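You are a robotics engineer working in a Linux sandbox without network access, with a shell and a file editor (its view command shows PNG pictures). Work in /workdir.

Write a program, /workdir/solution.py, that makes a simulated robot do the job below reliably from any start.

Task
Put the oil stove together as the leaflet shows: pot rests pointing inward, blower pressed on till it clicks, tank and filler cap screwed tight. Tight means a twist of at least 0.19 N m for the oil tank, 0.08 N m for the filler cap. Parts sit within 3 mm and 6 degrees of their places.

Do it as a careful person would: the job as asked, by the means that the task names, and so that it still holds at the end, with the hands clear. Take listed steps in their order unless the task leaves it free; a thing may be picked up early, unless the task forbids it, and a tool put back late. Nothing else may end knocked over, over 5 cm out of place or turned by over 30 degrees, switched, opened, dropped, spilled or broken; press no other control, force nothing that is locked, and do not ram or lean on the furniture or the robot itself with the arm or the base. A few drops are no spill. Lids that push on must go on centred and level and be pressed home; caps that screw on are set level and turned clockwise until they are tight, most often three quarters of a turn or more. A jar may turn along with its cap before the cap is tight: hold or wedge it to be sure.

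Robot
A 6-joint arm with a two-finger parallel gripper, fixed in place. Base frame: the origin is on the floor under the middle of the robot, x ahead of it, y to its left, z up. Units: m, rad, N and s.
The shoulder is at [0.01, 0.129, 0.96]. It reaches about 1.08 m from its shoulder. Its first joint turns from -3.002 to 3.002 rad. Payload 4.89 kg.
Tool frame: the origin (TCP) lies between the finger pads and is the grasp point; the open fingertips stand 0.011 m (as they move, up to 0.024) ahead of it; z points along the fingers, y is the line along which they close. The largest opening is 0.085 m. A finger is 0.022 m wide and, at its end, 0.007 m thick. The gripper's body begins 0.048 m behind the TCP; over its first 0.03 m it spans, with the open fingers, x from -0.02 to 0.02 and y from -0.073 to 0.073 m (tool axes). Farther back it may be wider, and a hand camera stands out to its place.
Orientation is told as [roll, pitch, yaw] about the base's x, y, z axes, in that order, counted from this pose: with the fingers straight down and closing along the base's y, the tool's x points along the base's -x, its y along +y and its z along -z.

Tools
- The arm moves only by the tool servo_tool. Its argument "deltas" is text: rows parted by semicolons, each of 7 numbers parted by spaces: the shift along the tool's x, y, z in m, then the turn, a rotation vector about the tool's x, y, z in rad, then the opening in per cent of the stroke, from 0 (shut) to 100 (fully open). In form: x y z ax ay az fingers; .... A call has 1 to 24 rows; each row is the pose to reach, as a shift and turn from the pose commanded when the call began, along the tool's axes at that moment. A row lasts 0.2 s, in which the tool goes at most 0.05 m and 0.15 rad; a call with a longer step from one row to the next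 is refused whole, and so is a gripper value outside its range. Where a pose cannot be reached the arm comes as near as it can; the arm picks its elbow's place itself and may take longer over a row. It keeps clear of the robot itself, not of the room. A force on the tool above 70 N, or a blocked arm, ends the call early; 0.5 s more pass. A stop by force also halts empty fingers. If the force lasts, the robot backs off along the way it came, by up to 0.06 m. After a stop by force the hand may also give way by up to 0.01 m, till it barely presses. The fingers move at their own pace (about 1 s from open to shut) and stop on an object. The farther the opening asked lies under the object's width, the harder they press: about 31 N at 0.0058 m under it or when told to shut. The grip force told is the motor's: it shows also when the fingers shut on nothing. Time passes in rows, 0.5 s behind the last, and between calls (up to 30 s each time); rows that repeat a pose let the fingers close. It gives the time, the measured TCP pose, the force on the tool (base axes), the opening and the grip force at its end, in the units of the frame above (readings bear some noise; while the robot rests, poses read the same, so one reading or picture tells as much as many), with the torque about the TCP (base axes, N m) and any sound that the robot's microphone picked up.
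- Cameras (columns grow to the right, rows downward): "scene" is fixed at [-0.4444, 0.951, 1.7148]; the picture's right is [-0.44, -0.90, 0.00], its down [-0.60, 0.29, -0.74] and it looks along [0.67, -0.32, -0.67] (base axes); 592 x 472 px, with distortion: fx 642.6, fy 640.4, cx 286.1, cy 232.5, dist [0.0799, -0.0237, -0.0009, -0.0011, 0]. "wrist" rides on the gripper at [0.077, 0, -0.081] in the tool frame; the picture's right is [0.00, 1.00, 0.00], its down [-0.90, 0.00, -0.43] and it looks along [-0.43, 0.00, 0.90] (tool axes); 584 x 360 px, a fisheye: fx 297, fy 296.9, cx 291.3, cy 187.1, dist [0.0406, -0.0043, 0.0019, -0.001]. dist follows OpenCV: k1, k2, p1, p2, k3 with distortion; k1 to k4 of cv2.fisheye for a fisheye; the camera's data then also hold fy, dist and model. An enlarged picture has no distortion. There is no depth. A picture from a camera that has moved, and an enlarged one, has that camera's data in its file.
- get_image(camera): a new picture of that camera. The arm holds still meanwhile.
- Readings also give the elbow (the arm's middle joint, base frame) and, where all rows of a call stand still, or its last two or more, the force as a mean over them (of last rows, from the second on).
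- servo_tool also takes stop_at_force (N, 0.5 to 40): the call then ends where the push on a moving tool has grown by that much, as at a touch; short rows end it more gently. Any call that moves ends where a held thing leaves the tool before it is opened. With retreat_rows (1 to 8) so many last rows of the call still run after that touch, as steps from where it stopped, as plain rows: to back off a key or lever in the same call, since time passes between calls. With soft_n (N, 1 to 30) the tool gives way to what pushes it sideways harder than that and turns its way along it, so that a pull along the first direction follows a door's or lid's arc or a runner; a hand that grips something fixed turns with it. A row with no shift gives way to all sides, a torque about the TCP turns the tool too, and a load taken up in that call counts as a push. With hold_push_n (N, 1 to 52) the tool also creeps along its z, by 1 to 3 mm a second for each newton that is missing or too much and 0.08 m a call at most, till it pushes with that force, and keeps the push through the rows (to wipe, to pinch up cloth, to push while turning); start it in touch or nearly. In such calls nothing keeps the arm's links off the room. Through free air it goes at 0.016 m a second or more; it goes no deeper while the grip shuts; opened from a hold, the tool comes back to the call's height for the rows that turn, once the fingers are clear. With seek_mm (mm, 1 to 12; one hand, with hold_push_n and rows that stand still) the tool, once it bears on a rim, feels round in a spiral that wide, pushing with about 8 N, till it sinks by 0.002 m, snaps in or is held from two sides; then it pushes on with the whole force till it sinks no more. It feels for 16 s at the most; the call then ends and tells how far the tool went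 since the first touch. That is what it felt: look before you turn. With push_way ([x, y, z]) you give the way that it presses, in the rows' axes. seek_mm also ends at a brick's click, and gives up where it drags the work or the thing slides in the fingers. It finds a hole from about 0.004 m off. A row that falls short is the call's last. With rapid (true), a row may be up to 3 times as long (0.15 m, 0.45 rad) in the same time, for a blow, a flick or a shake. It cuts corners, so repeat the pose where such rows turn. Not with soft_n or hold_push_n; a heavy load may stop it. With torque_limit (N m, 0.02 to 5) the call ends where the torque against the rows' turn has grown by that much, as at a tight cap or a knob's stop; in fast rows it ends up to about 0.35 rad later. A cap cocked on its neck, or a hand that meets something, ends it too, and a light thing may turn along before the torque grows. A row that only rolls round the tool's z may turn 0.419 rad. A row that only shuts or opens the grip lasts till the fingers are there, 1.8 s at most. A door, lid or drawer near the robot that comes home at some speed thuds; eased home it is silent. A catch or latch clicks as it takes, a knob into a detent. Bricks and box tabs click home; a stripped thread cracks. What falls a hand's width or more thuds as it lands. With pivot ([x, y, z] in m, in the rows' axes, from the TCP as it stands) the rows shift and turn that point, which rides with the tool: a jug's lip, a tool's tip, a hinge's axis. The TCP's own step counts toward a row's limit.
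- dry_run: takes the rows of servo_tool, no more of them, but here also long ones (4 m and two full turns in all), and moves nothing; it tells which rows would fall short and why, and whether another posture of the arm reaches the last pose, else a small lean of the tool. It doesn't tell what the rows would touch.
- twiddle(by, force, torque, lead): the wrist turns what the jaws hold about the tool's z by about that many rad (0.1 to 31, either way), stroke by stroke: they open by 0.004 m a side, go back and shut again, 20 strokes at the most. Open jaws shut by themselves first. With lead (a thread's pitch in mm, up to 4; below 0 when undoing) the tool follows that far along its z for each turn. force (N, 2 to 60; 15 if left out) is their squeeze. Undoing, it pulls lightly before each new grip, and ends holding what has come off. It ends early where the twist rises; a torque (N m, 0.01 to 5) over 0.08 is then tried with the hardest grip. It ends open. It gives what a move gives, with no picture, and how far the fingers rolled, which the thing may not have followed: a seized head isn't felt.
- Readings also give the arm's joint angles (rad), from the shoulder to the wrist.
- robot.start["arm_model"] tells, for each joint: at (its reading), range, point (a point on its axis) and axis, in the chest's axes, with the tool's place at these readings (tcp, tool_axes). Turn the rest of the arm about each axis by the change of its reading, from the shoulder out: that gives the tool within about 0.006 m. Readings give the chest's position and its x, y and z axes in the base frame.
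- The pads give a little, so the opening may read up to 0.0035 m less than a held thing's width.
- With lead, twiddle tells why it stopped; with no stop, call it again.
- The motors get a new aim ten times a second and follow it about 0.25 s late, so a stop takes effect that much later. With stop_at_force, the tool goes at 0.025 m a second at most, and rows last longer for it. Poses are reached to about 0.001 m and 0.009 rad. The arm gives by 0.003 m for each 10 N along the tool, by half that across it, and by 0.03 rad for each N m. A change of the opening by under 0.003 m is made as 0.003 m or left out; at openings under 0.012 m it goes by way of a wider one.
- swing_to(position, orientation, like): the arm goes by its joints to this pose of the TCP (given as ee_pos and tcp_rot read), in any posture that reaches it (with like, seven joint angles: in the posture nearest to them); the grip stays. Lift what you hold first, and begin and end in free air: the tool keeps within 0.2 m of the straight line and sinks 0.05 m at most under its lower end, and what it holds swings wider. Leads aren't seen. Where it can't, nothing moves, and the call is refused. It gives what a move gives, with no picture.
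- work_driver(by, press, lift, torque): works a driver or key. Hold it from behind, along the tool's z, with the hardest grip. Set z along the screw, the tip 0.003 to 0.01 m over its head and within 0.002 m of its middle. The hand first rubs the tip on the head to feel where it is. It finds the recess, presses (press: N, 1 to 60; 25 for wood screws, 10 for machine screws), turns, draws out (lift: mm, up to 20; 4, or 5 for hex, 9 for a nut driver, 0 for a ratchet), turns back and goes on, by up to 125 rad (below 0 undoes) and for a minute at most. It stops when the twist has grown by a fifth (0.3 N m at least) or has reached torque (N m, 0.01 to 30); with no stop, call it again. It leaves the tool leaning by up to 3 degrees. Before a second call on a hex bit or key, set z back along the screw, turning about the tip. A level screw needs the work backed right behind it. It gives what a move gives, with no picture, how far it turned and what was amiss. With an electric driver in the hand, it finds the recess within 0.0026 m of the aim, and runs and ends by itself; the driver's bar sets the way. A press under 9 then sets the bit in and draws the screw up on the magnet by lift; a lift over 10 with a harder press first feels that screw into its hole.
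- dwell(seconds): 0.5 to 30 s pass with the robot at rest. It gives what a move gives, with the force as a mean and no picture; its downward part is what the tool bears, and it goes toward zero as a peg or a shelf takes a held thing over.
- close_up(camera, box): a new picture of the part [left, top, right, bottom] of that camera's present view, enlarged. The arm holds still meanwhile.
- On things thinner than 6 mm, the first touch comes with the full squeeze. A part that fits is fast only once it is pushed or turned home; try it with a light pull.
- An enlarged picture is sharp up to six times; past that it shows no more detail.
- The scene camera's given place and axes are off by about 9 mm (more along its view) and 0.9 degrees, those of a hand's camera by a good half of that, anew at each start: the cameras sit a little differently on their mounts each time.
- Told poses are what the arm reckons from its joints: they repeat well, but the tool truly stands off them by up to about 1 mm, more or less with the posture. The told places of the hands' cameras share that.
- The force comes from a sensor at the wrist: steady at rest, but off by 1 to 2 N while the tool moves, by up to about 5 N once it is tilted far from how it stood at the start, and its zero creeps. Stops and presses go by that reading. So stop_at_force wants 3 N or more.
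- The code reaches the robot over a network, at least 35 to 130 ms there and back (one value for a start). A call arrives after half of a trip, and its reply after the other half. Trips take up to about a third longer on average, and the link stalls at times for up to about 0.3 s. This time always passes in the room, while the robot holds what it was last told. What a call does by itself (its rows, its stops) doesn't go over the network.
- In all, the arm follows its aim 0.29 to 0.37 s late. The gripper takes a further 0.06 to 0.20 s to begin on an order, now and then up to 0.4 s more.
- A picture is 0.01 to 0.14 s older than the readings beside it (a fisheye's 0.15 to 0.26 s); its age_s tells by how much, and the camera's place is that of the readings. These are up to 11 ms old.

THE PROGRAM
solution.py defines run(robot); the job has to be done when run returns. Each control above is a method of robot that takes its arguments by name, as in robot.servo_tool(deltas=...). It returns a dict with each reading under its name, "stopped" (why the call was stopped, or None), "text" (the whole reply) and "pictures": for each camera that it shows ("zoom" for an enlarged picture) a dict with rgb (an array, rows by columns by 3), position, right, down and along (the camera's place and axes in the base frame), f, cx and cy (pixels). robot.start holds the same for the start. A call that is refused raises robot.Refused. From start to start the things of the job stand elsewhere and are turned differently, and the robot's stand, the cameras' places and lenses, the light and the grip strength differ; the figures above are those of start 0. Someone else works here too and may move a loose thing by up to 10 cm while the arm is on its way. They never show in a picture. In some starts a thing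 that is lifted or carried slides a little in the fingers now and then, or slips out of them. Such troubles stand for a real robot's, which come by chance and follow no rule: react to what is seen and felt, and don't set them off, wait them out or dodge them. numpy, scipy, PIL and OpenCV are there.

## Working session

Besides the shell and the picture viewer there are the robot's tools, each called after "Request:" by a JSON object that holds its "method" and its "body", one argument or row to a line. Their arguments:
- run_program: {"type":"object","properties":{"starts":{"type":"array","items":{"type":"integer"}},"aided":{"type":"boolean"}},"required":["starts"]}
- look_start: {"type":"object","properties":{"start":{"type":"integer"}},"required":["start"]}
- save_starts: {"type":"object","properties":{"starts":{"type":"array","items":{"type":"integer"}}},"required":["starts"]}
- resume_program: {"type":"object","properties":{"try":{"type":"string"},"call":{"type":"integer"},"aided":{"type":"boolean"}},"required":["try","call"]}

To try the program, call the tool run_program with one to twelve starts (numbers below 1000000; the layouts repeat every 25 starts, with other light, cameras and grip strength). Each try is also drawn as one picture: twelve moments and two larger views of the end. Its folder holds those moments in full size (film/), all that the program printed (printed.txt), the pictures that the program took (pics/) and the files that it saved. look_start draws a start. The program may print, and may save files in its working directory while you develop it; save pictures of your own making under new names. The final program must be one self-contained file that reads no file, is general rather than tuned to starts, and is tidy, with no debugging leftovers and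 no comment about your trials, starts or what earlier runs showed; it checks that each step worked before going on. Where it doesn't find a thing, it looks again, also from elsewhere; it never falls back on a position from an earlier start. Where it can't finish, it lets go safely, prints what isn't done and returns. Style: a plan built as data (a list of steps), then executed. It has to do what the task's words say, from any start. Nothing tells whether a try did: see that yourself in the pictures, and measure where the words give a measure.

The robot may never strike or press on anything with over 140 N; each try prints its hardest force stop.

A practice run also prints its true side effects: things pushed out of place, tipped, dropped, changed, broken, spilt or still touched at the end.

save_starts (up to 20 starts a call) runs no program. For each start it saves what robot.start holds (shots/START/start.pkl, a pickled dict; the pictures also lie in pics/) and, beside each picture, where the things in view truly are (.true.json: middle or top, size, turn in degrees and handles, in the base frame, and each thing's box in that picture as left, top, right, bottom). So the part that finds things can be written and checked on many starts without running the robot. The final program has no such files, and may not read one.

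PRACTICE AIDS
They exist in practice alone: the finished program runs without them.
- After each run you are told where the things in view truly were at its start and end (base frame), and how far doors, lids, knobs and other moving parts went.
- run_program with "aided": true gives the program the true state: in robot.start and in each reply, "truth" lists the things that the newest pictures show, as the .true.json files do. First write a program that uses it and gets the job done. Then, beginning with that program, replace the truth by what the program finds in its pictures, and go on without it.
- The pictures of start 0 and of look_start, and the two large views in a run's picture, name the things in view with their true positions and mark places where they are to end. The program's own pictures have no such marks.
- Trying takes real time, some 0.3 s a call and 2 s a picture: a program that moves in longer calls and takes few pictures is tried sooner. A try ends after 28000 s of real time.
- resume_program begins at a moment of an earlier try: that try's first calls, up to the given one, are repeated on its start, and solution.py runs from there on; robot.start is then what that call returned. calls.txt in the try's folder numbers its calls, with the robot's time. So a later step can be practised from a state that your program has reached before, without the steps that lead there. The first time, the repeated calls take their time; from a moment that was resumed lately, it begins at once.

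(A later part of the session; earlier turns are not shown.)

```bash
cd /workdir && cat src/50_bench.py
```

```text
# ------------------------------------------------------------------------------- keeping clear

BENCH_HEIGHT = 0.74
WALL_BEHIND_LEAFLET = 0.22
AMPLE_ROOM = 25 * MM
LIFT = 25 * MM


def spheres_at(poses, spheres):
    centres = spheres[:, :3] @ poses[:, :3, :3].transpose(0, 2, 1) + poses[:, None, :3, 3]
    return np.dstack([centres, np.broadcast_to(spheres[:, 3], centres.shape[:2])])


class Bench:
    """What stands on the bench, and how near the robot would come to it."""

    def __init__(self, kinematics, z=BENCH_HEIGHT, things=()):
        self.kinematics, self.z, self.things = kinematics, z, list(things)
        self.inner = np.zeros((0, 2))  # places well inside the bench's edges

    def named(self, name):
        return [thing for thing in self.things if thing.name == name]

    def besides(self, *things):
        return [thing for thing in self.things if thing not in things]

    def move_stove(self, carrier, pose):
        """Gives a carrier a new pose; if it is the base, all that is on the stove goes with it."""
        motion = pose @ inv(carrier.pose)
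        for thing in self.things:
            if thing is carrier or (carrier.name == "base" and thing.step):
                thing.pose = motion @ thing.pose

    def room(self, spheres, things, top=True):
        """For each row of spheres, the least room that the things, and the bench top if it counts, leave it."""
        centres, radii = spheres[..., :3].reshape(-1, 3), spheres[..., 3].ravel()
        room = centres[:, 2] - top * self.z + 1 * MM
        for thing in things:
            local = apply(inv(thing.pose), centres)
            room = np.minimum(room, thing.shape.distances(local, radii + AMPLE_ROOM))
            if thing.name == "leaflet":
                room = np.minimum(room, WALL_BEHIND_LEAFLET - local[:, 0])
        return np.minimum((room - radii).reshape(spheres.shape[:2]).min(axis=1), AMPLE_ROOM)

    def free_spots(self, part):
        """Places to set a part down, well apart from each other; roomy, handy and near ones first."""
        spots = np.c_[self.inner, np.full(len(self.inner), self.z)]
        room = np.full(len(spots), 0.13)
        for thing, height in itertools.product(self.besides(part), (0.02, 0.08)):
            room = np.minimum(room, thing.shape.distances(apply(inv(thing.pose), spots + [0, 0, height]), 0.13))
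        reach = norm(spots[:, :2] - self.kinematics.origin[:2], axis=1)
        costs = norm(spots - part.centre, axis=1) - 4 * room + 5 * np.maximum(abs(reach - 0.62) - 0.13, 0)
        chosen = []
        for spot in spots[[index for index in np.argsort(costs) if room[index] > 0.065]]:
            if all(norm(spot - other) > 0.09 for other in chosen):
                chosen.append(spot)
        return [shift(*spot) for spot in chosen]

    def robot_spheres(self, poses, opening):
        """Hand and arm as spheres for each of the tool's poses, with a margin behind the fingers."""
        poses = np.reshape(poses, (-1, 4, 4))
        fingers, body = hand_spheres(opening)
        joints = self.kinematics.links(self.kinematics.solve(poses)[0])[0]
        mix = np.array([[4, 0, 0, 0], [3, 1, 0, 0], [2, 2, 0, 0], [1, 3, 0, 0], [0, 4, 0, 0],
                        [0, 2, 2, 0], [0, 0, 4.5, -0.5], [0, 0, 2, 2], [0, 0, 0, 4]]) / 4
        radii = np.array([85, 60, 60, 60, 70, 52, 58, 52, 68]) * MM
        links = np.dstack([mix @ joints, np.tile(radii, (len(poses), 1))])
        return np.hstack([spheres_at(poses, np.vstack([fingers, body + [0, 0, 0, 5 * MM]])), links])


class Pathfinder:
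    """Finds ways that keep the robot, and a part that it holds with this grip, clear of everything."""

    def __init__(self, bench, opening, held, grip):
        self.bench, self.kinematics = bench, bench.kinematics
        self.opening, self.held, self.grip = opening, held, grip

    def spheres(self, poses):
        """The robot and the part, with a margin for it to slide, as spheres for each of the tool's poses."""
        spheres = self.bench.robot_spheres(poses, self.opening)
        if not self.held:
            return spheres
        part = spheres_at(poses @ inv(self.grip.tool), self.held.shape.spheres)
        return np.hstack([spheres, part + [0, 0, -4 * MM, 8 * MM]])

    def room(self, spheres):
        return self.bench.room(spheres, self.bench.besides(self.held))

    def effort(self, start, end):
        first, last = self.kinematics.solve([start, end])[0]
        return gap(start, end)[0] + 0.15 * norm(last - first)

    def way_up(self, start):
        """The corners of the part's way off the bench: straight up, or first out from under something."""
        def merit(way):
            poses = np.array([*np.linspace(start, way[0], 4)[1:], *np.linspace(way[0], way[1], 5)[1:]])
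            part = spheres_at(poses @ inv(self.grip.tool), self.held.shape.spheres)
            spheres = np.hstack([self.bench.robot_spheres(poses, self.grip.width), part])
            room = self.bench.room(spheres, self.bench.besides(self.held), top=False)
            return np.minimum(room, 4 * MM).mean() - 0.04 * gap(start, way[0])[0]

        ways = [[shift(x, y, 3 * MM) @ start, self.kinematics.within_reach(shift(x, y, LIFT) @ start)]
                for x, y in [(0, 0), *outline(12) * 12 * MM, *outline(12) * 24 * MM]]
        lies_low = apply(self.held.pose, self.held.shape.corners)[:, 2].min() < self.bench.z + 10 * MM
        return max(ways, key=merit) if lies_low else ways[0]

    def route(self, start, end):
        """The lowest way between two poses of the tool that goes up, across and down."""
        kinematics, options = self.kinematics, []
        for top in max(start[2, 3], end[2, 3]) + np.array([0, 0.03, 0.06, 0.1, 0.14, 0.19, 0.25]):
            corners = [kinematics.within_reach(shift(z=top - pose[2, 3]) @ pose) for pose in (start, end)]
            way = [start, *line(start, corners[0]), *kinematics.sweep(*corners, level=bool(self.held)),
                   *line(corners[1], end)]
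            way = [start, *(pose for before, pose in zip(way, way[1:-1]) if max(gap(before, pose)) > 1 * MM), end]
            spheres = self.spheres(np.array(resample(way, 0.015, 0.06)))
            room = self.room(spheres)
            off_ends = [norm(spheres[..., :3] - spheres[i, :, :3], axis=2).min(axis=1) for i in (0, -1)]
            wanted = np.minimum(room[0] + 0.15 * off_ends[0], room[-1] + 0.15 * off_ends[1])
            spare = np.min(room - np.minimum(wanted - 2 * MM, 20 * MM))
            if spare >= 0:
                return way[1:]
            if room.min() > min(3 * MM, room[0] - 0.5 * MM):
                options.append((spare, way[1:]))
        if not options:
            raise Setback("there is no clear way for the arm")
        return max(options, key=lambda option: option[0])[1]

    def low_route(self, start, end):
        """That way, let down wherever there is room to spare, so that a part has no height to fall from."""
        poses = np.array([start, *resample([start, *self.route(start, end)], 0.02, 0.1)])
        low, sinking = poses.copy(), np.arange(1, len(poses) - 1)
        while len(sinking):
            trial = shift(z=-8 * MM) @ low[sinking]
            free = (self.room(self.spheres(trial)) >= AMPLE_ROOM) & self.kinematics.solve(trial)[1]
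            sinking = sinking[free]
            low[sinking] = trial[free]
        smooth = uniform_filter(maximum_filter(low[:, 2, 3], 3), 3)
        low[1:-1, 2, 3] = np.minimum(smooth, poses[:, 2, 3])[1:-1]
        return [pose for before, pose in zip(low, low[1:-1]) if max(gap(before, pose)) > 2 * MM] + [end]

    def tippings(self, start, end):
        """Ways to tip the part in one place from its lean at the start to that at the end; least detour first."""
        shape, tipping = self.held.shape, []
        for tool in tipped([start] * 17, np.linspace(start[2, :3], end[2, :3], 17)):
            pose = tool @ inv(self.grip.tool)
            x, y, _ = apply(pose, shape.centre)
            tipping.append(shift(-x, -y, LIFT - apply(pose, shape.corners)[:, 2].min()) @ tool)
        ends = [apply(tool @ inv(self.grip.tool), shape.centre)[:2] for tool in (start, end)]
        spots = [shift(*place, self.bench.z) for place in ends] + self.bench.free_spots(self.held)[:6]
        ways = [spot @ turn(z=degrees * DEG) @ tipping for spot in spots for degrees in range(-180, 180, 15)]
        for way in sorted(ways, key=lambda way: self.effort(start, way[0]) + self.effort(way[-1], end)):
            whole = [self.kinematics.between(start, way[0], True), way, self.kinematics.between(way[-1], end, True)]
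            if self.kinematics.can_follow(np.vstack(whole)) and self.room(self.spheres(way)).min() > 8 * MM:
                yield way

    def carrying_route(self, start, end):
        """A slow way on which the part keeps its lean, and is tipped, if it must be, at rest just over the bench."""
        if start[2, :3] @ end[2, :3] < np.cos(25 * DEG):
            for tipping in itertools.islice(self.tippings(start, end), 3):
                with contextlib.suppress(Setback):
                    way = [*self.low_route(start, tipping[0]), *tipping[1:], *self.low_route(tipping[-1], end)]
                    log("tipping", tipping[0], len(way))
                    return resample([start, *way], 0.025, 0.12)
            log("no tipping")
        return resample([start, *self.low_route(start, end)], 0.025, 0.12)
```

```bash
cd /workdir && cat src/90_job.py
```

```text
# ----------------------------------------------------------------------------------------- job

TRIES = 12
MOST_TURNS = 6


class Job:
    """Carries out the steps of the plan."""

    def __init__(self, robot):
        self.arm = Arm(robot)
        self.bench = Bench(self.arm.kinematics)
        self.planner = Planner(self.bench)
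        self.hand = Hand(self.arm, self.bench)
        self.eyes = Eyes(robot, self.hand)
        self.troubles = (Setback, robot.Refused, ValueError, IndexError, cv2.error)  # bad pictures raise the last three
        self.step = PLAN[0]
        # One step for each kind of part that is yet to be checked for staying within reach.
        self.unchecked = set({step.part: step for step in PLAN}.values())
        self.source = None          # where the newest part was taken from
        self.last_take = np.eye(4)  # the tool's pose there
        self.hanging = 0.0          # the upward force on the tool while that part hangs free over its seat

    def done(self, step):
        return any(thing.step is step for thing in self.bench.things)

    def free_seats(self, step):
        carriers = [thing for thing in self.bench.named(step.onto) if thing.step or thing.name == "base"]
        taken = [thing.pose[:3, 3] for thing in self.bench.named(step.part) if thing.step]
        seats = [carrier.pose @ seat for carrier in carriers for seat in step.seats]
        return [seat for seat in seats if all(norm(seat[:3, 3] - place) > 0.01 for place in taken)]

    def seat_under(self, part, step):
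        """The seat that a part has entered, if any."""
        for seat in self.free_seats(step):
            x, y, z = part.pose[:3, 3] - seat[:3, 3]
            if np.hypot(x, y) < 4 * MM and -5 * MM < z < step.entry - 2 * MM and lean(part.pose) < 8 * DEG:
                return seat
        return None

    # Single actions

    def grasp(self, part, move):
        part.pose, self.source, self.arm.grip = move.source, move.source, move.grip.opening
        self.last_take = part.pose @ move.grip.tool
        self.hand.travel(self.last_take @ shift(z=-move.grip.back))
        self.eyes.see_loose(part)
        try:
            self.hand.take(part, move.grip)
        except Setback:
            self.planner.mishaps.append((self.last_take, 1.7))
            raise

    def lift(self):
        """Raises the held part until all of it is seen to be off the bench; one that is held by its end swings down."""
        hand = self.hand
        for _ in range(5):
            if hand.lift():
                raise Setback(f"the {hand.release().name} is caught on something")
            with contextlib.suppress(Setback):
                self.eyes.see_held(self.eyes.look(), 0.6)
                if apply(hand.held.pose, hand.held.shape.corners)[:, 2].min() > self.bench.z + LIFT / 2:
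                    return
        self.eyes.see_held(self.eyes.look())

    def pick_up(self, part, move, step, seats, rests):
        """Takes a part off the bench; returns its move, planned anew if it has shifted in the fingers."""
        self.grasp(part, move)
        self.lift()
        slid, swung = gap(move.grip.tool, self.hand.grip.tool)
        if slid > 8 * MM or swung > 8 * DEG:
            takes = {self.hand.grip: (0.0, move.source)}
            move = (self.planner.next_move(part, takes, seats, step, rests)
                    or self.planner.way_down(part, self.hand.grip, move.source))
            log("replanned", move.final, move.grip.tool, move.goal)
        return move

    def set_down(self, goal):
        """Carries the held part to a pose on the bench, and lets go of it there."""
        hand = self.hand
        hand.travel(hand.holding(shift(z=LIFT) @ goal))
        with contextlib.suppress(Setback):
            self.eyes.see_held(self.eyes.look())
        hand.come_down(hand.holding(shift(z=LIFT) @ goal))
        hand.creep(hand.holding(shift(z=4 * MM) @ goal), 6, 4 * MM)
        hand.creep(hand.holding(shift(z=-4 * MM) @ goal), 4, 0.8 * MM)
        log("put down", hand.held.pose[2, 3] - goal[2, 3], self.arm.force)
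        hand.held.pose = goal
        return hand.release()

    def drag_out(self, part):
        """Drags a part that the fingers cannot get round some way over the bench, and finds it again."""
        hand, self.arm.grip = self.hand, 0.0
        hand.travel(self.bench.kinematics.within_reach(shift(z=3 * LIFT) @ self.planner.dragging(part)[0]))
        self.eyes.see_loose(part)
        way = self.planner.dragging(part)
        hand.travel(shift(z=8 * MM) @ way[0])
        if hand.creep(shift(z=-4 * MM) @ way[0], 3, 1 * MM):
            hand.push([pose @ inv(way[0]) @ self.arm.pose for pose in way[1:]], 4)
        log("dragged", way[0], way[-1], self.arm.pose, self.arm.force, tail(self))
        hand.withdraw()
        self.arm.set_grip(STROKE)
        self.eyes.look_for_things(part.centre, part.name, [])

    def line_up(self, step, carrier, seat):
        """Holds the part just over a seat of its carrier, by sight."""
        hand, hover = self.hand, shift(z=step.entry + HOVER)
        for _ in range(4):
            view = self.eyes.look()
            self.eyes.see_held(view)
            if not self.eyes.see_carrier(carrier, [view]):
                raise Setback(f"the {carrier.name} is not where it was")
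            distance, angle = gap(self.arm.pose, hand.holding(hover @ carrier.pose @ seat))
            if distance < 1.5 * MM and angle < 0.02:
                break
            hand.come_down(hand.holding(hover @ carrier.pose @ seat))
        self.hanging = self.arm.force[2]
        hand.home_in(hand.holding(shift(z=step.entry + 2.5 * MM) @ carrier.pose @ seat))

    def insert(self, step, goal, seek):
        """Lowers the held part onto its seat, feeling round for it if told to; returns whether it went in."""
        hand = self.hand
        hand.creep(hand.holding(shift(z=-4 * MM) @ goal), 6, 1.5 * MM)
        log("inserted", inv(goal) @ hand.held.pose, self.arm.force)

        def is_in():
            return hand.held.pose[2, 3] - goal[2, 3] < ((THREAD + step.entry) / 2 if step.twist else 4 * MM)

        if not is_in():
            self.eyes.see_held(self.eyes.look())
        if not is_in():
            hand.push([self.arm.pose] * 6, 11)
            log("pushed", inv(goal) @ hand.held.pose, self.arm.force, tail(self))
        if not is_in() and seek:
            hand.push([self.arm.pose] * 2, 11, seek_mm=3)
            log("pushed seek", inv(goal) @ hand.held.pose, self.arm.force, tail(self))
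        return is_in()

    def bring_to_seat(self, step, carrier, seat):
        self.hand.carry_over(shift(z=step.entry + HOVER) @ carrier.pose @ seat)
        for number in range(4):
            self.line_up(step, carrier, seat)
            if self.insert(step, carrier.pose @ seat, seek=number > 0):
                return
            self.hand.glide(self.hand.holding(shift(z=step.entry + HOVER) @ carrier.pose @ seat))
        raise Setback(f"the {step.part} does not go onto its seat")

    def press(self, step):
        """Presses the held part home: in the fingers, and then from above if they cannot hold against it."""
        hand, self.arm.heard = self.hand, ""
        for force in np.array([0.4, 0.55, 0.7]) * step.press:
            if "snap" not in self.arm.heard:
                hand.push([self.arm.pose] * 6, force)
                log("press", force, hand.held.pose, self.arm.force, self.arm.heard)
        fast = hand.pull_holds(self.hanging)
        if not fast:
            hand.creep(shift(z=-10 * MM) @ self.arm.pose, 5, 1 * MM)
        part = hand.release()
        if not fast:
            self.arm.heard = ""
            hand.press_on(part, step.press)
            if "snap" not in self.arm.heard:
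                raise Setback(f"the {part.name} has not clicked")

    def screw(self, step, move):
        """Turns the held part clockwise, stroke by stroke, until it is tight."""
        hand, part, resists, turned = self.hand, self.hand.held, False, 0.0
        first = shift(z=move.goal[2, 3] - part.pose[2, 3]) @ self.arm.pose
        while turned < MOST_TURNS * 2 * np.pi:
            if not resists:
                resists = hand.wring(move.stroke, 1.5 * step.twist)
                if not turned and not hand.pull_holds(self.hanging):
                    raise Setback(f"the thread of the {part.name} has not taken")
                hand.loosen()
            elif hand.tighten(move.stroke, 1.6 * step.twist + 0.06) > 1.3 * step.twist + 0.04:
                hand.back_off()
                return
            else:
                resists = False
            turned += max(hand.take_again(part, first), 1.0)
        raise Setback(f"the {part.name} does not get tight")

    # Steps

    def choose(self, step):
        """The part for a step and its next move, if any: the farthest of those that need the fewest rests."""
        parts = sorted((part for part in self.bench.named(step.part) if not part.step),
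                       key=lambda part: (self.seat_under(part, step) is None, -norm(part.centre[:2])))
        seats = self.free_seats(step)
        if not parts or not seats:
            raise Setback(f"the {step.onto if parts else step.part} is not to be seen")
        for rests, part in itertools.product((0, 1, 2), parts):
            under, takes = self.seat_under(part, step), self.planner.takes(part, part.pose)
            if move := self.planner.next_move(part, takes, seats if under is None else [under], step, (rests,)):
                if under is not None and move.final:
                    move.source = shift(z=part.pose[2, 3] - under[2, 3]) @ move.goal
                log("move", move.final, move.source, move.grip.tool, move.goal)
                return part, move
        return parts[0], None

    def fetch_early(self):
        """Brings in the parts that the growing stove would put out of the arm's reach."""
        for step in [step for step in PLAN if step in self.unchecked]:
            stove, seat = stove_before(step, self.bench.named("base")[0])
            later = Bench(self.bench.kinematics, self.bench.z, stove + self.bench.named("leaflet"))
            remote = [part for part in self.bench.named(step.part)
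                      if not part.step and not Planner(later).takes(part, part.pose)]
            for part in remote:
                log("remote", part.name)
                if move := self.planner.next_move(part, self.planner.takes(part, part.pose), [seat], step, (1, 2)):
                    self.eyes.see_loose(self.set_down(self.pick_up(part, move, step, [seat], (1, 2)).goal))
            if not remote:
                self.unchecked.remove(step)

    def fetch(self, step):
        """Gets a part into the hand in a way that suits its seat; returns the move that is left to make."""
        for _ in range(4):
            part, move = self.choose(step)
            if not move:
                self.drag_out(part)
                continue
            if move.final and self.seat_under(part, step) is not None:
                self.grasp(part, move)
                return move
            move = self.pick_up(part, move, step, self.free_seats(step), (0, 1, 2))
            if move.final:
                return move
            self.eyes.see_loose(self.set_down(move.goal))
        raise Setback(f"the {step.part} cannot be taken in a way that suits its seat")

    def attempt(self, step):
        self.fetch_early()
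        move = self.fetch(step)
        part, carrier = self.hand.held, self.bench.named(step.onto)[0]
        seat = inv(carrier.pose) @ move.goal
        if self.seat_under(part, step) is None:
            self.bring_to_seat(step, carrier, seat)
        elif not step.twist:
            self.insert(step, move.goal, seek=True)
        if step.press:
            self.press(step)
        elif step.twist:
            self.screw(step, move)
        else:
            self.hand.release()
        if not (self.eyes.see_seated(part, carrier, seat, [self.eyes.look()])
                or self.eyes.see_seated(part, carrier, seat, self.eyes.circle(part.centre, 0.16, FOUR_SIDES))):
            raise Setback(f"the {part.name} does not sit right")
        part.step, part.seat = step, seat

    def let_go(self, step):
        """Leaves a held part on its seat or on the bench, and draws the hand back."""
        hand = self.hand
        if hand.held:
            with contextlib.suppress(Setback):
                self.eyes.see_held(self.eyes.look(), 0.6)
        if hand.held and self.seat_under(hand.held, step) is not None:
            hand.release()
        elif hand.held:
            self.set_down(self.planner.way_down(hand.held, hand.grip, self.source).goal)
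        hand.withdraw()
        self.arm.set_grip(STROKE)

    def persist(self, title, action, remedy):
        """Tries an action until it works, with the remedy after each setback; returns whether it did."""
        for number in range(TRIES):
            try:
                if number:
                    remedy()
                action(number)
                return True
            except self.troubles as trouble:
                print(f"{title}: {trouble}")
        return False

    def begin(self):
        return self.persist("first look", lambda number: self.eyes.get_bearings(55 if number else 40),
                            self.hand.withdraw)

    def do(self, step):
        def recover():
            point = self.arm.pose[:3, 3]
            self.planner.mishaps.append((self.last_take, 0.3))
            self.let_go(step)
            self.eyes.look_for_things(point, step.part, self.free_seats(step))

        log("==", step.title, clock(self)); save(self, "state%d.pkl" % PLAN.index(step))
        self.step = step
        return self.done(step) or self.persist(step.title, lambda number: self.attempt(step), recover)

    def inspect(self):
        """Looks the stove over from all sides; parts that are seen to be out of place count as not done."""
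        def look_over():
            views = self.eyes.circle(self.bench.named("base")[0].centre + [0, 0, 0.05], 0.22, FOUR_SIDES)
            for part in [thing for thing in self.bench.things if thing.step]:
                showing = in_sight(part, views, self.bench.besides(part))
                carrier = self.bench.named(part.step.onto)[0]
                if showing and not self.eyes.see_seated(part, carrier, part.seat, showing):
                    print(f"last look: the {part.name} does not sit right")
                    part.step = None

        log("== inspect", clock(self))
        self.persist("last look", lambda number: look_over(), self.hand.withdraw)
        return all(self.done(step) for step in PLAN)

    def finish(self):
        """Leaves the hand empty and clear of everything."""
        def set_down_here():
            if self.hand.held:
                self.hand.creep(shift(z=self.bench.z - self.arm.pose[2, 3]) @ self.arm.pose, 5, 4 * MM)
                self.hand.loosen()

        self.persist("letting go", lambda number: self.let_go(self.step), set_down_here)


def run(robot):
    job = Job(robot); JOB[0] = job
    if job.begin():
        for _ in range(2):
            if not all(job.do(step) for step in PLAN) or job.inspect():
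                break
    job.finish()
    left = [step.title for step in PLAN if not job.done(step)]
    print("Not done: " + "; ".join(left) if left else "The stove is put together.")
```

```bash
cd /workdir && cat src/80_hand.py src/70_plan.py
```

```text
# ---------------------------------------------------------------------------------------- hand

class Hand:
    """Moves the tool about the bench, with or without a part in its fingers."""

    def __init__(self, arm, bench):
        self.arm, self.bench = arm, bench
        self.held = None  # the part in the fingers
        self.grip = None  # the way in which it lies there

    def holding(self, pose):
        """The tool's pose when the held part has this one."""
        return pose @ self.grip.tool

    def follow(self, poses, **options):
        stopped = self.arm.follow(poses, **options)
        if self.held:
            self.held.pose = self.arm.pose @ inv(self.grip.tool)
            if "left the tool" in (stopped or "") or self.arm.opening < self.grip.width - 5 * MM:
                part, self.held = self.held, None
                self.bench.things.remove(part)
                log("lost", part.pose, stopped, self.arm.opening, self.arm.heard)
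                raise Setback(f"the {part.name} slipped out of the fingers")
        return stopped

    def travel(self, goal):
        """Takes the tool to a pose in free air, around everything."""
        if not self.bench.kinematics.solve(goal)[1][0]:
            raise Setback("a pose is out of reach")
        finder = Pathfinder(self.bench, self.arm.grip, self.held, self.grip)
        stopped = self.follow((finder.carrying_route if self.held else finder.route)(self.arm.pose, goal))
        if stopped or gap(self.arm.pose, goal)[0] > 8 * MM:
            raise Setback(f"the arm was held up on its way ({stopped})")

    def carry_over(self, pose):
        """Carries the held part to just so high over a pose that it would touch nothing if it had slid."""
        poses = np.array([shift(z=rise * MM) @ pose for rise in range(0, 90, 10)])
        room = self.bench.room(spheres_at(poses, self.held.shape.spheres), self.bench.besides(self.held))
        self.travel(self.bench.kinematics.within_reach(self.holding(poses[np.argmax(room)])))

    def glide(self, goal):
        """A short straight move in free air."""
        stopped = self.follow(line(self.arm.pose, goal, 0.005, 0.06) + [goal], stop_at_force=20)
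        if stopped:
            raise Setback(f"the arm was held up ({stopped})")

    def come_down(self, goal):
        """Glides across to above a pose, and only then down to it."""
        height = self.arm.pose[2, 3] - goal[2, 3]
        if height > 5 * MM:
            self.glide(self.bench.kinematics.within_reach(shift(z=height) @ goal))
        self.glide(goal)

    def home_in(self, goal):
        """Takes out the arm's play: glides to the goal until the tool is measured to be there."""
        for _ in range(3):
            if gap(self.arm.pose, goal)[0] > 0.35 * MM:
                self.glide(goal)

    def creep(self, goal, force, step=2 * MM):
        """A slow straight move that ends at a touch; returns whether it did."""
        return bool(self.follow(line(self.arm.pose, goal, step), stop_at_force=force))

    def lift(self):
        """Raises the held part a little; returns whether it has caught on something."""
        way = Pathfinder(self.bench, self.arm.grip, self.held, self.grip).way_up(self.arm.pose)
        log("way up", (way[0] - self.arm.pose)[:3, 3] / MM)
        return bool(self.follow(resample([self.arm.pose, *way], 5 * MM, 0.1), stop_at_force=14))

    def push(self, poses, force, **options):
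        """Goes through the poses while pushing straight down."""
        return self.follow(poses, hold_push_n=force, push_way=(-self.arm.pose[2, :3]).tolist(), **options)

    def withdraw(self):
        """Draws the open fingers back and up from where they are."""
        for back, up in (0.03, 0), (0, 0.08):
            goal = self.bench.kinematics.within_reach(shift(z=up) @ self.arm.pose @ shift(z=-back))
            self.follow(line(self.arm.pose, goal, 0.015))

    def take(self, part, grip):
        """Goes on to a part from the stand-off and shuts the fingers on it."""
        self.glide(part.pose @ grip.tool @ shift(z=-grip.back))
        if self.creep(part.pose @ grip.tool, 6, 5 * MM):
            raise Setback(f"the fingers met something on the way to the {part.name}")
        self.held, self.grip = part, grip
        self.shut()

    def shut(self):
        self.arm.grip = max(self.grip.width - 10 * MM, 0)
        self.follow([self.arm.pose])
        if abs(self.arm.opening - self.grip.width) > 2 * MM:
            self.arm.rest()
        log("gripped", self.arm.opening, self.grip.width)
        if abs(self.arm.opening - self.grip.width) > 4 * MM:
            raise Setback(f"the {self.release().name} does not lie right between the fingers")

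    def loosen(self):
        part, self.held = self.held, None
        self.arm.set_grip(self.grip.opening)
        return part

    def back_off(self):
        """Draws the open fingers back until they are clear of the part that they held."""
        self.glide(self.bench.kinematics.within_reach(self.arm.pose @ shift(z=-self.grip.back)))

    def release(self):
        part = self.loosen()
        self.back_off()
        return part

    def pull_holds(self, hanging):
        """Tries with a light pull whether the held part is fast; hanging is the force as it hangs free."""
        height = self.arm.pose[2, 3]
        for _ in range(12):
            rise = np.clip((self.arm.force[2] - hanging + 6) * ARM_GIVE / 2, 1 * MM, 3 * MM)
            self.follow([shift(z=rise) @ self.arm.pose] * 3)
            log("pull", self.arm.force[2] - hanging, self.arm.pose[2, 3] - height)
            if self.arm.pose[2, 3] > height + 4 * MM:
                break
            if self.arm.force[2] < hanging - 5:
                return True
        return False

    def wring(self, angle, twist):
        """One clockwise stroke about the held part's axis under a light push; returns whether it met this twist."""
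        count = int(angle / 0.125) + 1
        poses = [about_vertical(self.held.pose[:3, 3], -angle * (index + 1) / count) @ self.arm.pose
                 for index in range(count)]
        stopped = self.push(poses + poses[-1:], 4, torque_limit=twist)
        log("wring", angle, self.held.pose, self.arm.force, self.arm.torque, (stopped or "")[:50])
        return bool(stopped)

    def twist_on(self, part):
        """The wrist's reading of the twist about a part's axis."""
        lever = self.arm.pose[:3, 3] - part.pose[:3, 3]
        return self.arm.torque[2] + np.cross(lever, self.arm.force)[2]

    def tighten(self, angle, twist):
        """Turns the held part on in small steps until it takes this twist, and opens; returns the twist it took."""
        part, slack = self.held, self.twist_on(self.held)
        for _ in range(int(min(angle, 1.0) / 0.025)):
            self.follow([about_vertical(part.pose[:3, 3], -0.025) @ self.arm.pose] * 2)
            loaded = self.twist_on(part)
            log("snug", loaded - slack)
            if loaded - slack > twist:
                break
        self.loosen()
        log("twist", loaded - self.twist_on(part), self.arm.heard)
        return loaded - self.twist_on(part)

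    def take_again(self, part, tool):
        """Turns the open fingers back round a part to this pose of the tool and shuts them; returns the angle."""
        first, now = tool @ inv(self.grip.tool), self.arm.pose @ inv(self.grip.tool)
        axis, back = first[:3, 3], (heading(first) - heading(now) + 0.2) % (2 * np.pi) - 0.2
        self.follow([about_vertical(axis, -left) @ tool for left in np.linspace(back, 0, int(abs(back) / 0.13) + 2)])
        self.home_in(tool)
        log("again", inv(tool) @ self.arm.pose)
        self.held = part
        self.shut()
        return back

    def press_on(self, part, force):
        """Presses on the top of a part with the shut fingertips."""
        fingers = hand_spheres(0.0)[0]
        tips = apply(self.arm.pose, fingers[:, :3] * [1, 0, 1])
        top = apply(part.pose, np.array([0, 0, part.shape.corners[:, 2].max()]))
        touch = shift(*top - tips[np.argmin(tips[:, 2])] + [0, 0, fingers[0, 3]]) @ self.arm.pose
        self.withdraw()
        self.arm.set_grip(0.0)
        self.travel(shift(z=LIFT) @ touch)
        if self.creep(shift(z=-5 * MM) @ touch, 5):
            self.push([self.arm.pose] * 8, force)
        self.glide(shift(z=LIFT) @ touch)


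# ---------------------------------------------------------------------------------------- plan

@dataclass(eq=False)
class Step:
    title: str
    part: str
    onto: str           # the thing that carries the part
    seats: list         # the poses in which the part may end, in that thing's frame
    entry: float        # how far above its seat the part first meets it
    press: float = 0.0  # the push that clicks it home
    twist: float = 0.0  # the twist that counts as tight


THREAD = 4.5 * MM  # how far above its seat a threaded part bears before it is turned
SOCKETS = [turn(z=quarter * 90 * DEG) @ shift(-84 * MM, 0, 54.7 * MM) for quarter in range(4)]

PLAN = [
    Step("air riser onto the peg", "riser", "base", [shift(z=30 * MM)], 20 * MM),
    Step("burner head into the riser", "head", "riser", [shift(z=56.3 * MM)], 13.7 * MM),
    Step("flame sleeve into the bowl", "sleeve", "base", [shift(z=30 * MM)], 40 * MM),
    *[Step(f"pot rest {number} into a socket, fin inward", "pot rest", "base", SOCKETS, 30.3 * MM)
      for number in (1, 2, 3, 4)],
    Step("blower pressed onto the spigot", "blower", "base", [shift(-165 * MM, 0, 29 * MM)], 21 * MM, press=35),
    Step("oil tank screwed onto the valve", "tank", "base", [shift(165 * MM, 0, 93 * MM)], 8 * MM, twist=0.19),
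    Step("filler cap screwed onto the tank", "cap", "tank", [shift(z=83.5 * MM)], 10 * MM, twist=0.08),
]


def stove_before(step, base):
    """The things that make up the stove when a step comes, and a seat for that step's part."""
    stove = [base]
    for earlier in PLAN[:PLAN.index(step) + 1]:
        carrier = next(thing for thing in stove if thing.name == earlier.onto)
        number = sum(thing.name == earlier.part for thing in stove)
        stove.append(Thing(earlier.part, carrier.pose @ earlier.seats[number]))
    return stove[:-1], stove[-1].pose
```

```bash
cd /workdir && cat src/85_eyes.py
```

```text
# ---------------------------------------------------------------------------------------- eyes

WIDE, NEAR = [110, 0, 474, 250], [146, 90, 438, 270]  # the parts of the camera's view that are enlarged

# Ways of looking at a point, as (spin, outward lean, sideways lean) of the tool in degrees.
ALL_ROUND = [(0, 25, 0), (90, 5, 22), (140, 15, -20), (0, -8, 0), (-90, 5, -22), (-140, 15, 20)]
FOUR_SIDES = [(0, 10, 0), (70, 10, 20), (0, -12, 0), (-70, 10, -20)]


class Eyes:
    """Keeps what is known about the bench up to date, with the hand's camera."""

    def __init__(self, robot, hand):
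        self.robot, self.hand, self.arm, self.bench = robot, hand, hand.arm, hand.bench
        self.kinematics, self.mount, self.hue, self.surveys = hand.bench.kinematics, Mount(), None, 0
        scene = robot.start["pictures"]["scene"]
        eye, along = np.array(scene["position"]), np.array(scene["along"])
        self.ahead = heading(self.kinematics.facing(eye + along * (self.bench.z - eye[2]) / along[2]))

    def look(self, box=NEAR):
        self.arm.rest()
        picture = self.robot.close_up(camera="wrist", box=box)["pictures"]["zoom"]
        return View(picture, self.mount, self.arm.pose, round(self.arm.opening, 3))

    def survey(self, span):
        """Views of the bench from well above it, over so many degrees to either side; other ones each time."""
        views, self.surveys = [], self.surveys + 1
        for index, degrees in enumerate(range(-span, span + 1, 10), self.surveys):
            out, tilt = (0.76, 10 * DEG) if index % 2 else (0.58, 0)
            pose = (shift(*self.kinematics.origin[:2]) @ turn(z=self.ahead + degrees * DEG)
                    @ shift(out, 0, self.bench.z + 0.36) @ turn(y=-tilt) @ FINGERS_DOWN)
            with contextlib.suppress(Setback):
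                self.hand.travel(self.kinematics.within_reach(pose))
            views.append(self.look(WIDE))
        return views

    def circle(self, point, distance, angles):
        """Views of a point from around it."""
        views = []
        for spin, outward, aside in np.array(angles) * DEG:
            pose = self.kinematics.facing(point) @ turn(x=aside, y=-outward) @ turn(z=spin) @ FINGERS_DOWN
            pose = self.kinematics.within_reach(pose @ shift(z=-distance))
            room = self.bench.room(self.bench.robot_spheres(pose, self.arm.grip), self.bench.things)[0]
            if room > 15 * MM and self.kinematics.solve(pose)[1][0]:
                self.hand.travel(pose)
                views.append(self.look(WIDE))
        return views

    def calibrate(self, base, views):
        """Finds how the camera really sits by fitting the base to views from many sides."""
        for reach in 5 * MM, 3 * MM:
            fit(base, views, self.bench.besides(base), on_bench(reach, "base", 4 * MM),
                camera_spread=[4 * MM] * 3 + [0.008] * 3)

    def get_bearings(self, span):
        """Finds the base, calibrates the camera on it, and finds everything else."""
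        bench, self.mount = self.bench, Mount()
        views = self.survey(span)
        self.hue = bench_hue(views)
        carving = Carving(views, self.hue, bench.z)
        bench.inner, bench.things = carving.inner_places(), search("base", 1, carving, views, [], 0.2, 4 * MM)
        if not bench.things:
            raise Setback("the base is not to be seen")
        base = bench.things[0]
        self.calibrate(base, views)
        bench.things += search("leaflet", 1, carving, views, [base], 0.4, 3 * MM)
        near = self.circle(base.centre, 0.17, ALL_ROUND)
        self.calibrate(base, views + near)
        self.confirm(base, near)
        self.calibrate(base, views + near)
        supports = [support_of(base, [view], []) for view in near]
        log("calibrated", np.array(supports), base.pose, self.mount.correction)
        if min(supports, default=0) < 0.4:
            raise Setback("the base does not look the same from all sides")
        bench.z, bench.things = base.pose[2, 3] - BASE_FEET, [base]
        self.take_stock(views + near)
        for leaflet in bench.named("leaflet"):
            self.ahead = heading(leaflet.pose)
        if self.missing():
            views += self.survey(55)
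            self.take_stock(views)
            self.follow_hints(views)

    def missing(self):
        return [name for name, count in COUNTS.items() if len(self.bench.named(name)) < count]

    def take_stock(self, views):
        """Checks the loose things against these views, and searches the views for the missing ones."""
        bench = self.bench
        for thing in [thing for thing in bench.things if not thing.step]:
            seen, others = Thing(thing.name, thing.pose), bench.besides(thing)
            showing = in_sight(thing, views, others)
            if not showing:
                continue
            support = support_of(thing, showing, others)
            if thing.name == "base" and settle(seen, showing, others, SURE, 0.5 * MM) > max(support, 0.45):
                bench.move_stove(thing, seen.pose)
            elif support < 0.45:
                log("gone", thing.name, view=showing[0])
                if thing.name == "base":
                    self.find_stove(thing, views)
                else:
                    bench.things.remove(thing)
        self.find_missing(views)

    def unexplained(self, views):
        """What these views show on the bench besides the known things."""
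        carving = Carving(views, self.hue, self.bench.z)
        for thing in self.bench.things:
            carving.explain(thing)
        return carving

    def find_missing(self, views, leaning=False):
        bench = self.bench
        if self.missing() and views:
            carving = self.unexplained(views)
            for name in self.missing():
                found = search(name, COUNTS[name] - len(bench.named(name)), carving, views, bench.things,
                               SURE + 0.1 * leaning, leaning=leaning and name not in FIXTURES)
                bench.things += found
                log("found", name, leaning, *[thing.pose for thing in found])
            log("missing", self.missing(), view=views[0])

    def follow_hints(self, views):
        """Looks closely at whatever faintly resembles a missing part in these views."""
        for name in [name for name in self.missing() if name not in FIXTURES]:
            for hint in search(name, 4, self.unexplained(views), views, self.bench.things, 0.28, breadth=5):
                if name in self.missing():
                    log("hint", name, hint.pose)
                    self.find_missing(self.circle(hint.centre, 0.2, ALL_ROUND))

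    def find_stove(self, base, views):
        """Searches for a base that has been moved, with all that is on it."""
        for found in search("base", 1, Carving(views, self.hue, self.bench.z), views, [], 0.35):
            self.bench.move_stove(base, found.pose)

    def look_for_things(self, point, name, seats):
        """Looks around a point for what has changed; for what is missing, on these seats and over the whole bench."""
        views = self.circle(np.array([*point[:2], self.bench.z]), 0.26, FOUR_SIDES)
        if views:
            self.take_stock(views)
        if name in self.missing() and seats:
            self.look_on_seats(name, seats)
        if self.missing() or not views:
            views += self.survey(55)
            self.take_stock(views)
            self.find_missing(views, leaning=True)
            self.follow_hints(views)

    def look_on_seats(self, name, seats):
        """Looks whether a missing part is on one of its seats, however loosely."""
        views = self.circle(np.mean([apply(seat, SHAPES[name].centre) for seat in seats], axis=0), 0.2, FOUR_SIDES)
        for seat in seats if views else ():
            part = Thing(name, shift(z=3 * MM) @ seat)
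            fit(part, views, self.bench.things, [2 * MM, 2 * MM, 5 * MM, 0.04, 0.04, 0.04])
            support = fit(part, views, self.bench.things, [1 * MM] * 3 + [0.02] * 3)
            log("on seat?", support, inv(seat) @ part.pose, view=views[0])
            if support > SURE and name in self.missing():
                self.bench.things.append(part)

    def confirm(self, thing, views):
        """Fits a thing on the bench, the other way round if that suits it better; returns the support."""
        rated, others = [], self.bench.besides(thing)
        for order, pose in enumerate(lookalikes(thing, 4)):
            seen = Thing(thing.name, pose)
            support = settle(seen, views, others, SURE, 0.4 * MM)
            length = sum(len(Tracing(seen, view, others, 5000).points) for view in views)
            rated.append(((support - 0.4 - 0.04 * (order > 0)) * length, support, seen.pose))
        log("confirm", thing.name, np.array([entry[1] for entry in rated]), np.array([entry[0] for entry in rated]))
        _, support, thing.pose = max(rated, key=lambda entry: entry[0])
        return support

    def see_loose(self, part):
        """Looks closely at a part that stands on the bench or loosely on its seat; from around it if it is hidden."""
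        views, here, before = [self.look()], self.arm.pose, part.pose
        if len(Tracing(part, views[0], self.bench.besides(part), 500).points) < 120:
            views += self.circle(part.centre, 0.17, FOUR_SIDES)
            self.hand.travel(here)
        support = self.confirm(part, views)
        if part.name == "cap" and is_reversed(part, views[-1]):
            part.pose = end_for_end(part.name, part.pose)
        log("loose", support, len(views), inv(before) @ part.pose, view=views[-1])
        if support < 0.5:
            self.bench.things.remove(part)
        if support < 0.5 or gap(before, part.pose)[1] > 20 * DEG:
            raise Setback(f"the {part.name} is not as it was")

    def see_held(self, view, least=0.35):
        """Fits the part in the fingers: as it was, unless it has clearly slid or swung."""
        part, grip = self.hand.held, self.hand.grip
        pads = self.arm.pose @ shift(z=fingertip(grip.width) - 12 * MM)

        def guess(slide, swing, sink=0, droop=0):
            down = pads[2, :3] * -sink * MM
            seen = Thing(part.name, pads @ shift(down[0], 0, down[2]) @ turn(y=droop * DEG) @ inv(pads) @ part.pose)
            for share in (1, 0.3) if slide > 5 else (1,):
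                spread = [slide * MM, 0.4 * MM, slide * MM, 0.005, 0.01 * swing if grip.blind else swing, 0.005]
                support = fit(seen, [view], self.bench.besides(part), share * np.array(spread), pads)
            slid, swung = gap(inv(part.pose) @ pads, inv(seen.pose) @ pads)
            doubt = (slide > 1) * min(0.04 + 4 * slid + 0.7 * swung, 0.2)
            return support - doubt, support, seen.pose

        rated = [guess(0.4, 0.004), guess(2.5, 0.05), guess(7, 0.16), guess(12, 0.25), guess(7, 0.1, 20)]
        if max(entry[1] for entry in rated) < 0.65:
            rated += [guess(7, 0.16, sink, droop) for sink in (0, 15, 32) for droop in range(-60, 61, 15)]
        before = part.pose
        _, support, pose = max(rated, key=lambda entry: entry[0])
        if support > least:
            part.pose, self.hand.grip = pose, Grip(part.name, inv(pose) @ self.arm.pose, grip.width)
        log("held", np.array([r[1] for r in rated]), inv(pads) @ pose @ inv(before) @ pads, view=view)
        if support <= least:
            raise Setback(f"the {part.name} is not in the fingers as it should be")

    def see_carrier(self, carrier, views):
        """Fits a thing that carries a part, as far as the views show it; returns False if it is not there."""
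        others, rated = self.bench.besides(carrier), []
        for reach, swivel, doubt in (1 * MM, 0, 0), (4 * MM, 1, 0.08), (12 * MM, 1, 0.2):
            seen = Thing(carrier.name, carrier.pose)
            spread = on_bench(reach, carrier.name, 0.5 * MM) * [1, 1, 1, 1, 1, swivel + 0.1]
            support = fit(seen, views, others, spread)
            rated.append((support - doubt, support, seen))
        _, support, seen = max(rated, key=lambda entry: entry[0])
        shown = len(Tracing(seen, views[0], others, 500).points)
        log("carrier", np.array([r[1] for r in rated]), shown, inv(carrier.pose) @ seen.pose, view=views[0])
        if support > 0.45:
            self.bench.move_stove(carrier, seen.pose)
        return support > 0.3 or shown < 100

    def see_seated(self, part, carrier, seat, views):
        """Fits a part that should be on this seat of its carrier; returns whether it is."""
        if not views:
            return False
        self.see_carrier(carrier, views)
        seat, others, rated = carrier.pose @ seat, self.bench.besides(part), []
        for reach, doubt in (0.7 * MM, 0), (4 * MM, 0.08):
            seen = Thing(part.name, seat)
            support = fit(seen, views, others, [reach] * 3 + [12 * reach] * 3)
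            rated.append((support - doubt, support, seen.pose))
        _, support, part.pose = max(rated, key=lambda entry: entry[0])
        log("seated", part.name, np.array([r[1] for r in rated]), inv(seat) @ part.pose, view=views[0])
        off = norm(part.centre - apply(seat, part.shape.centre))
        return support > 0.4 and off < 2.8 * MM and lean(part.pose) < max(5 * DEG, 3 * MM / part.shape.radius)
```

```bash
cd /workdir && ls runs | tail -5 && ls runs/049* && ls runs/049*/*143* | head -30
```

```text
049_start145
049_start146
049_start147
049_start160
049_start161
runs/049_start141:
calls.txt
film
film.png
pics
printed.txt
solution.py

runs/049_start143:
calls.txt
film
film.png
pics
printed.txt
solution.py

runs/049_start144:
calls.txt
film
film.png
pics
printed.txt
solution.py

runs/049_start145:
calls.txt
film
film.png
pics
printed.txt
solution.py

runs/049_start146:
calls.txt
film
film.png
pics
printed.txt
solution.py

runs/049_start147:
calls.txt
film
film.png
pics
printed.txt
solution.py

runs/049_start160:
calls.txt
film
film.png
pics
printed.txt
solution.py

runs/049_start161:
calls.txt
film
film.png
pics
printed.txt
solution.pyls: cannot access 'runs/049*/*143*': No such file or directory
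```

```bash
cd /workdir && cat runs/049_start143/printed.txt | cut -c1-200 | head -30; wc -l runs/049_start143/calls.txt; ls runs/049_start143/film runs/049_start143/pics | head -40; grep -n -i "left the tool\|thud" runs/049_start143/calls.txt | cut -c1-300
```

```text
pot rest 4 into a socket, fin inward: the pot rest slipped out of the fingers
pot rest 4 into a socket, fin inward: the pot rest is not to be seen
pot rest 4 into a socket, fin inward: the pot rest is not to be seen
pot rest 4 into a socket, fin inward: the pot rest is not to be seen
pot rest 4 into a socket, fin inward: the pot rest is not to be seen
pot rest 4 into a socket, fin inward: the pot rest is not to be seen
pot rest 4 into a socket, fin inward: the pot rest is not to be seen
pot rest 4 into a socket, fin inward: the pot rest is not to be seen
pot rest 4 into a socket, fin inward: the pot rest is not to be seen
pot rest 4 into a socket, fin inward: the pot rest is not to be seen
pot rest 4 into a socket, fin inward: the pot rest is not to be seen
pot rest 4 into a socket, fin inward: the pot rest is not to be seen
Not done: pot rest 4 into a socket, fin inward; blower pressed onto the spigot; oil tank screwed onto the valve; filler cap screwed onto the tank
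1262 runs/049_start143/calls.txt
runs/049_start143/film:
00_0s.png
01_70s.png
02_146s.png
03_238s.png
04_377s.png
05_633s.png
06_878s.png
07_1244s.png
08_1567s.png
09_1925s.png
10_2249s.png
11_2645s.png

runs/049_start143/pics:
000_scene.json
000_scene.png
000_wrist.json
000_wrist.png
003_zoom.json
003_zoom.png
007_zoom.json
007_zoom.png
010_zoom.json
010_zoom.png
014_zoom.json
014_zoom.png
017_zoom.json
017_zoom.png
021_zoom.json
021_zoom.png
024_zoom.json
024_zoom.png
028_zoom.json
028_zoom.png
031_zoom.json
031_zoom.png
035_zoom.json
035_zoom.png
039_zoom.json
```

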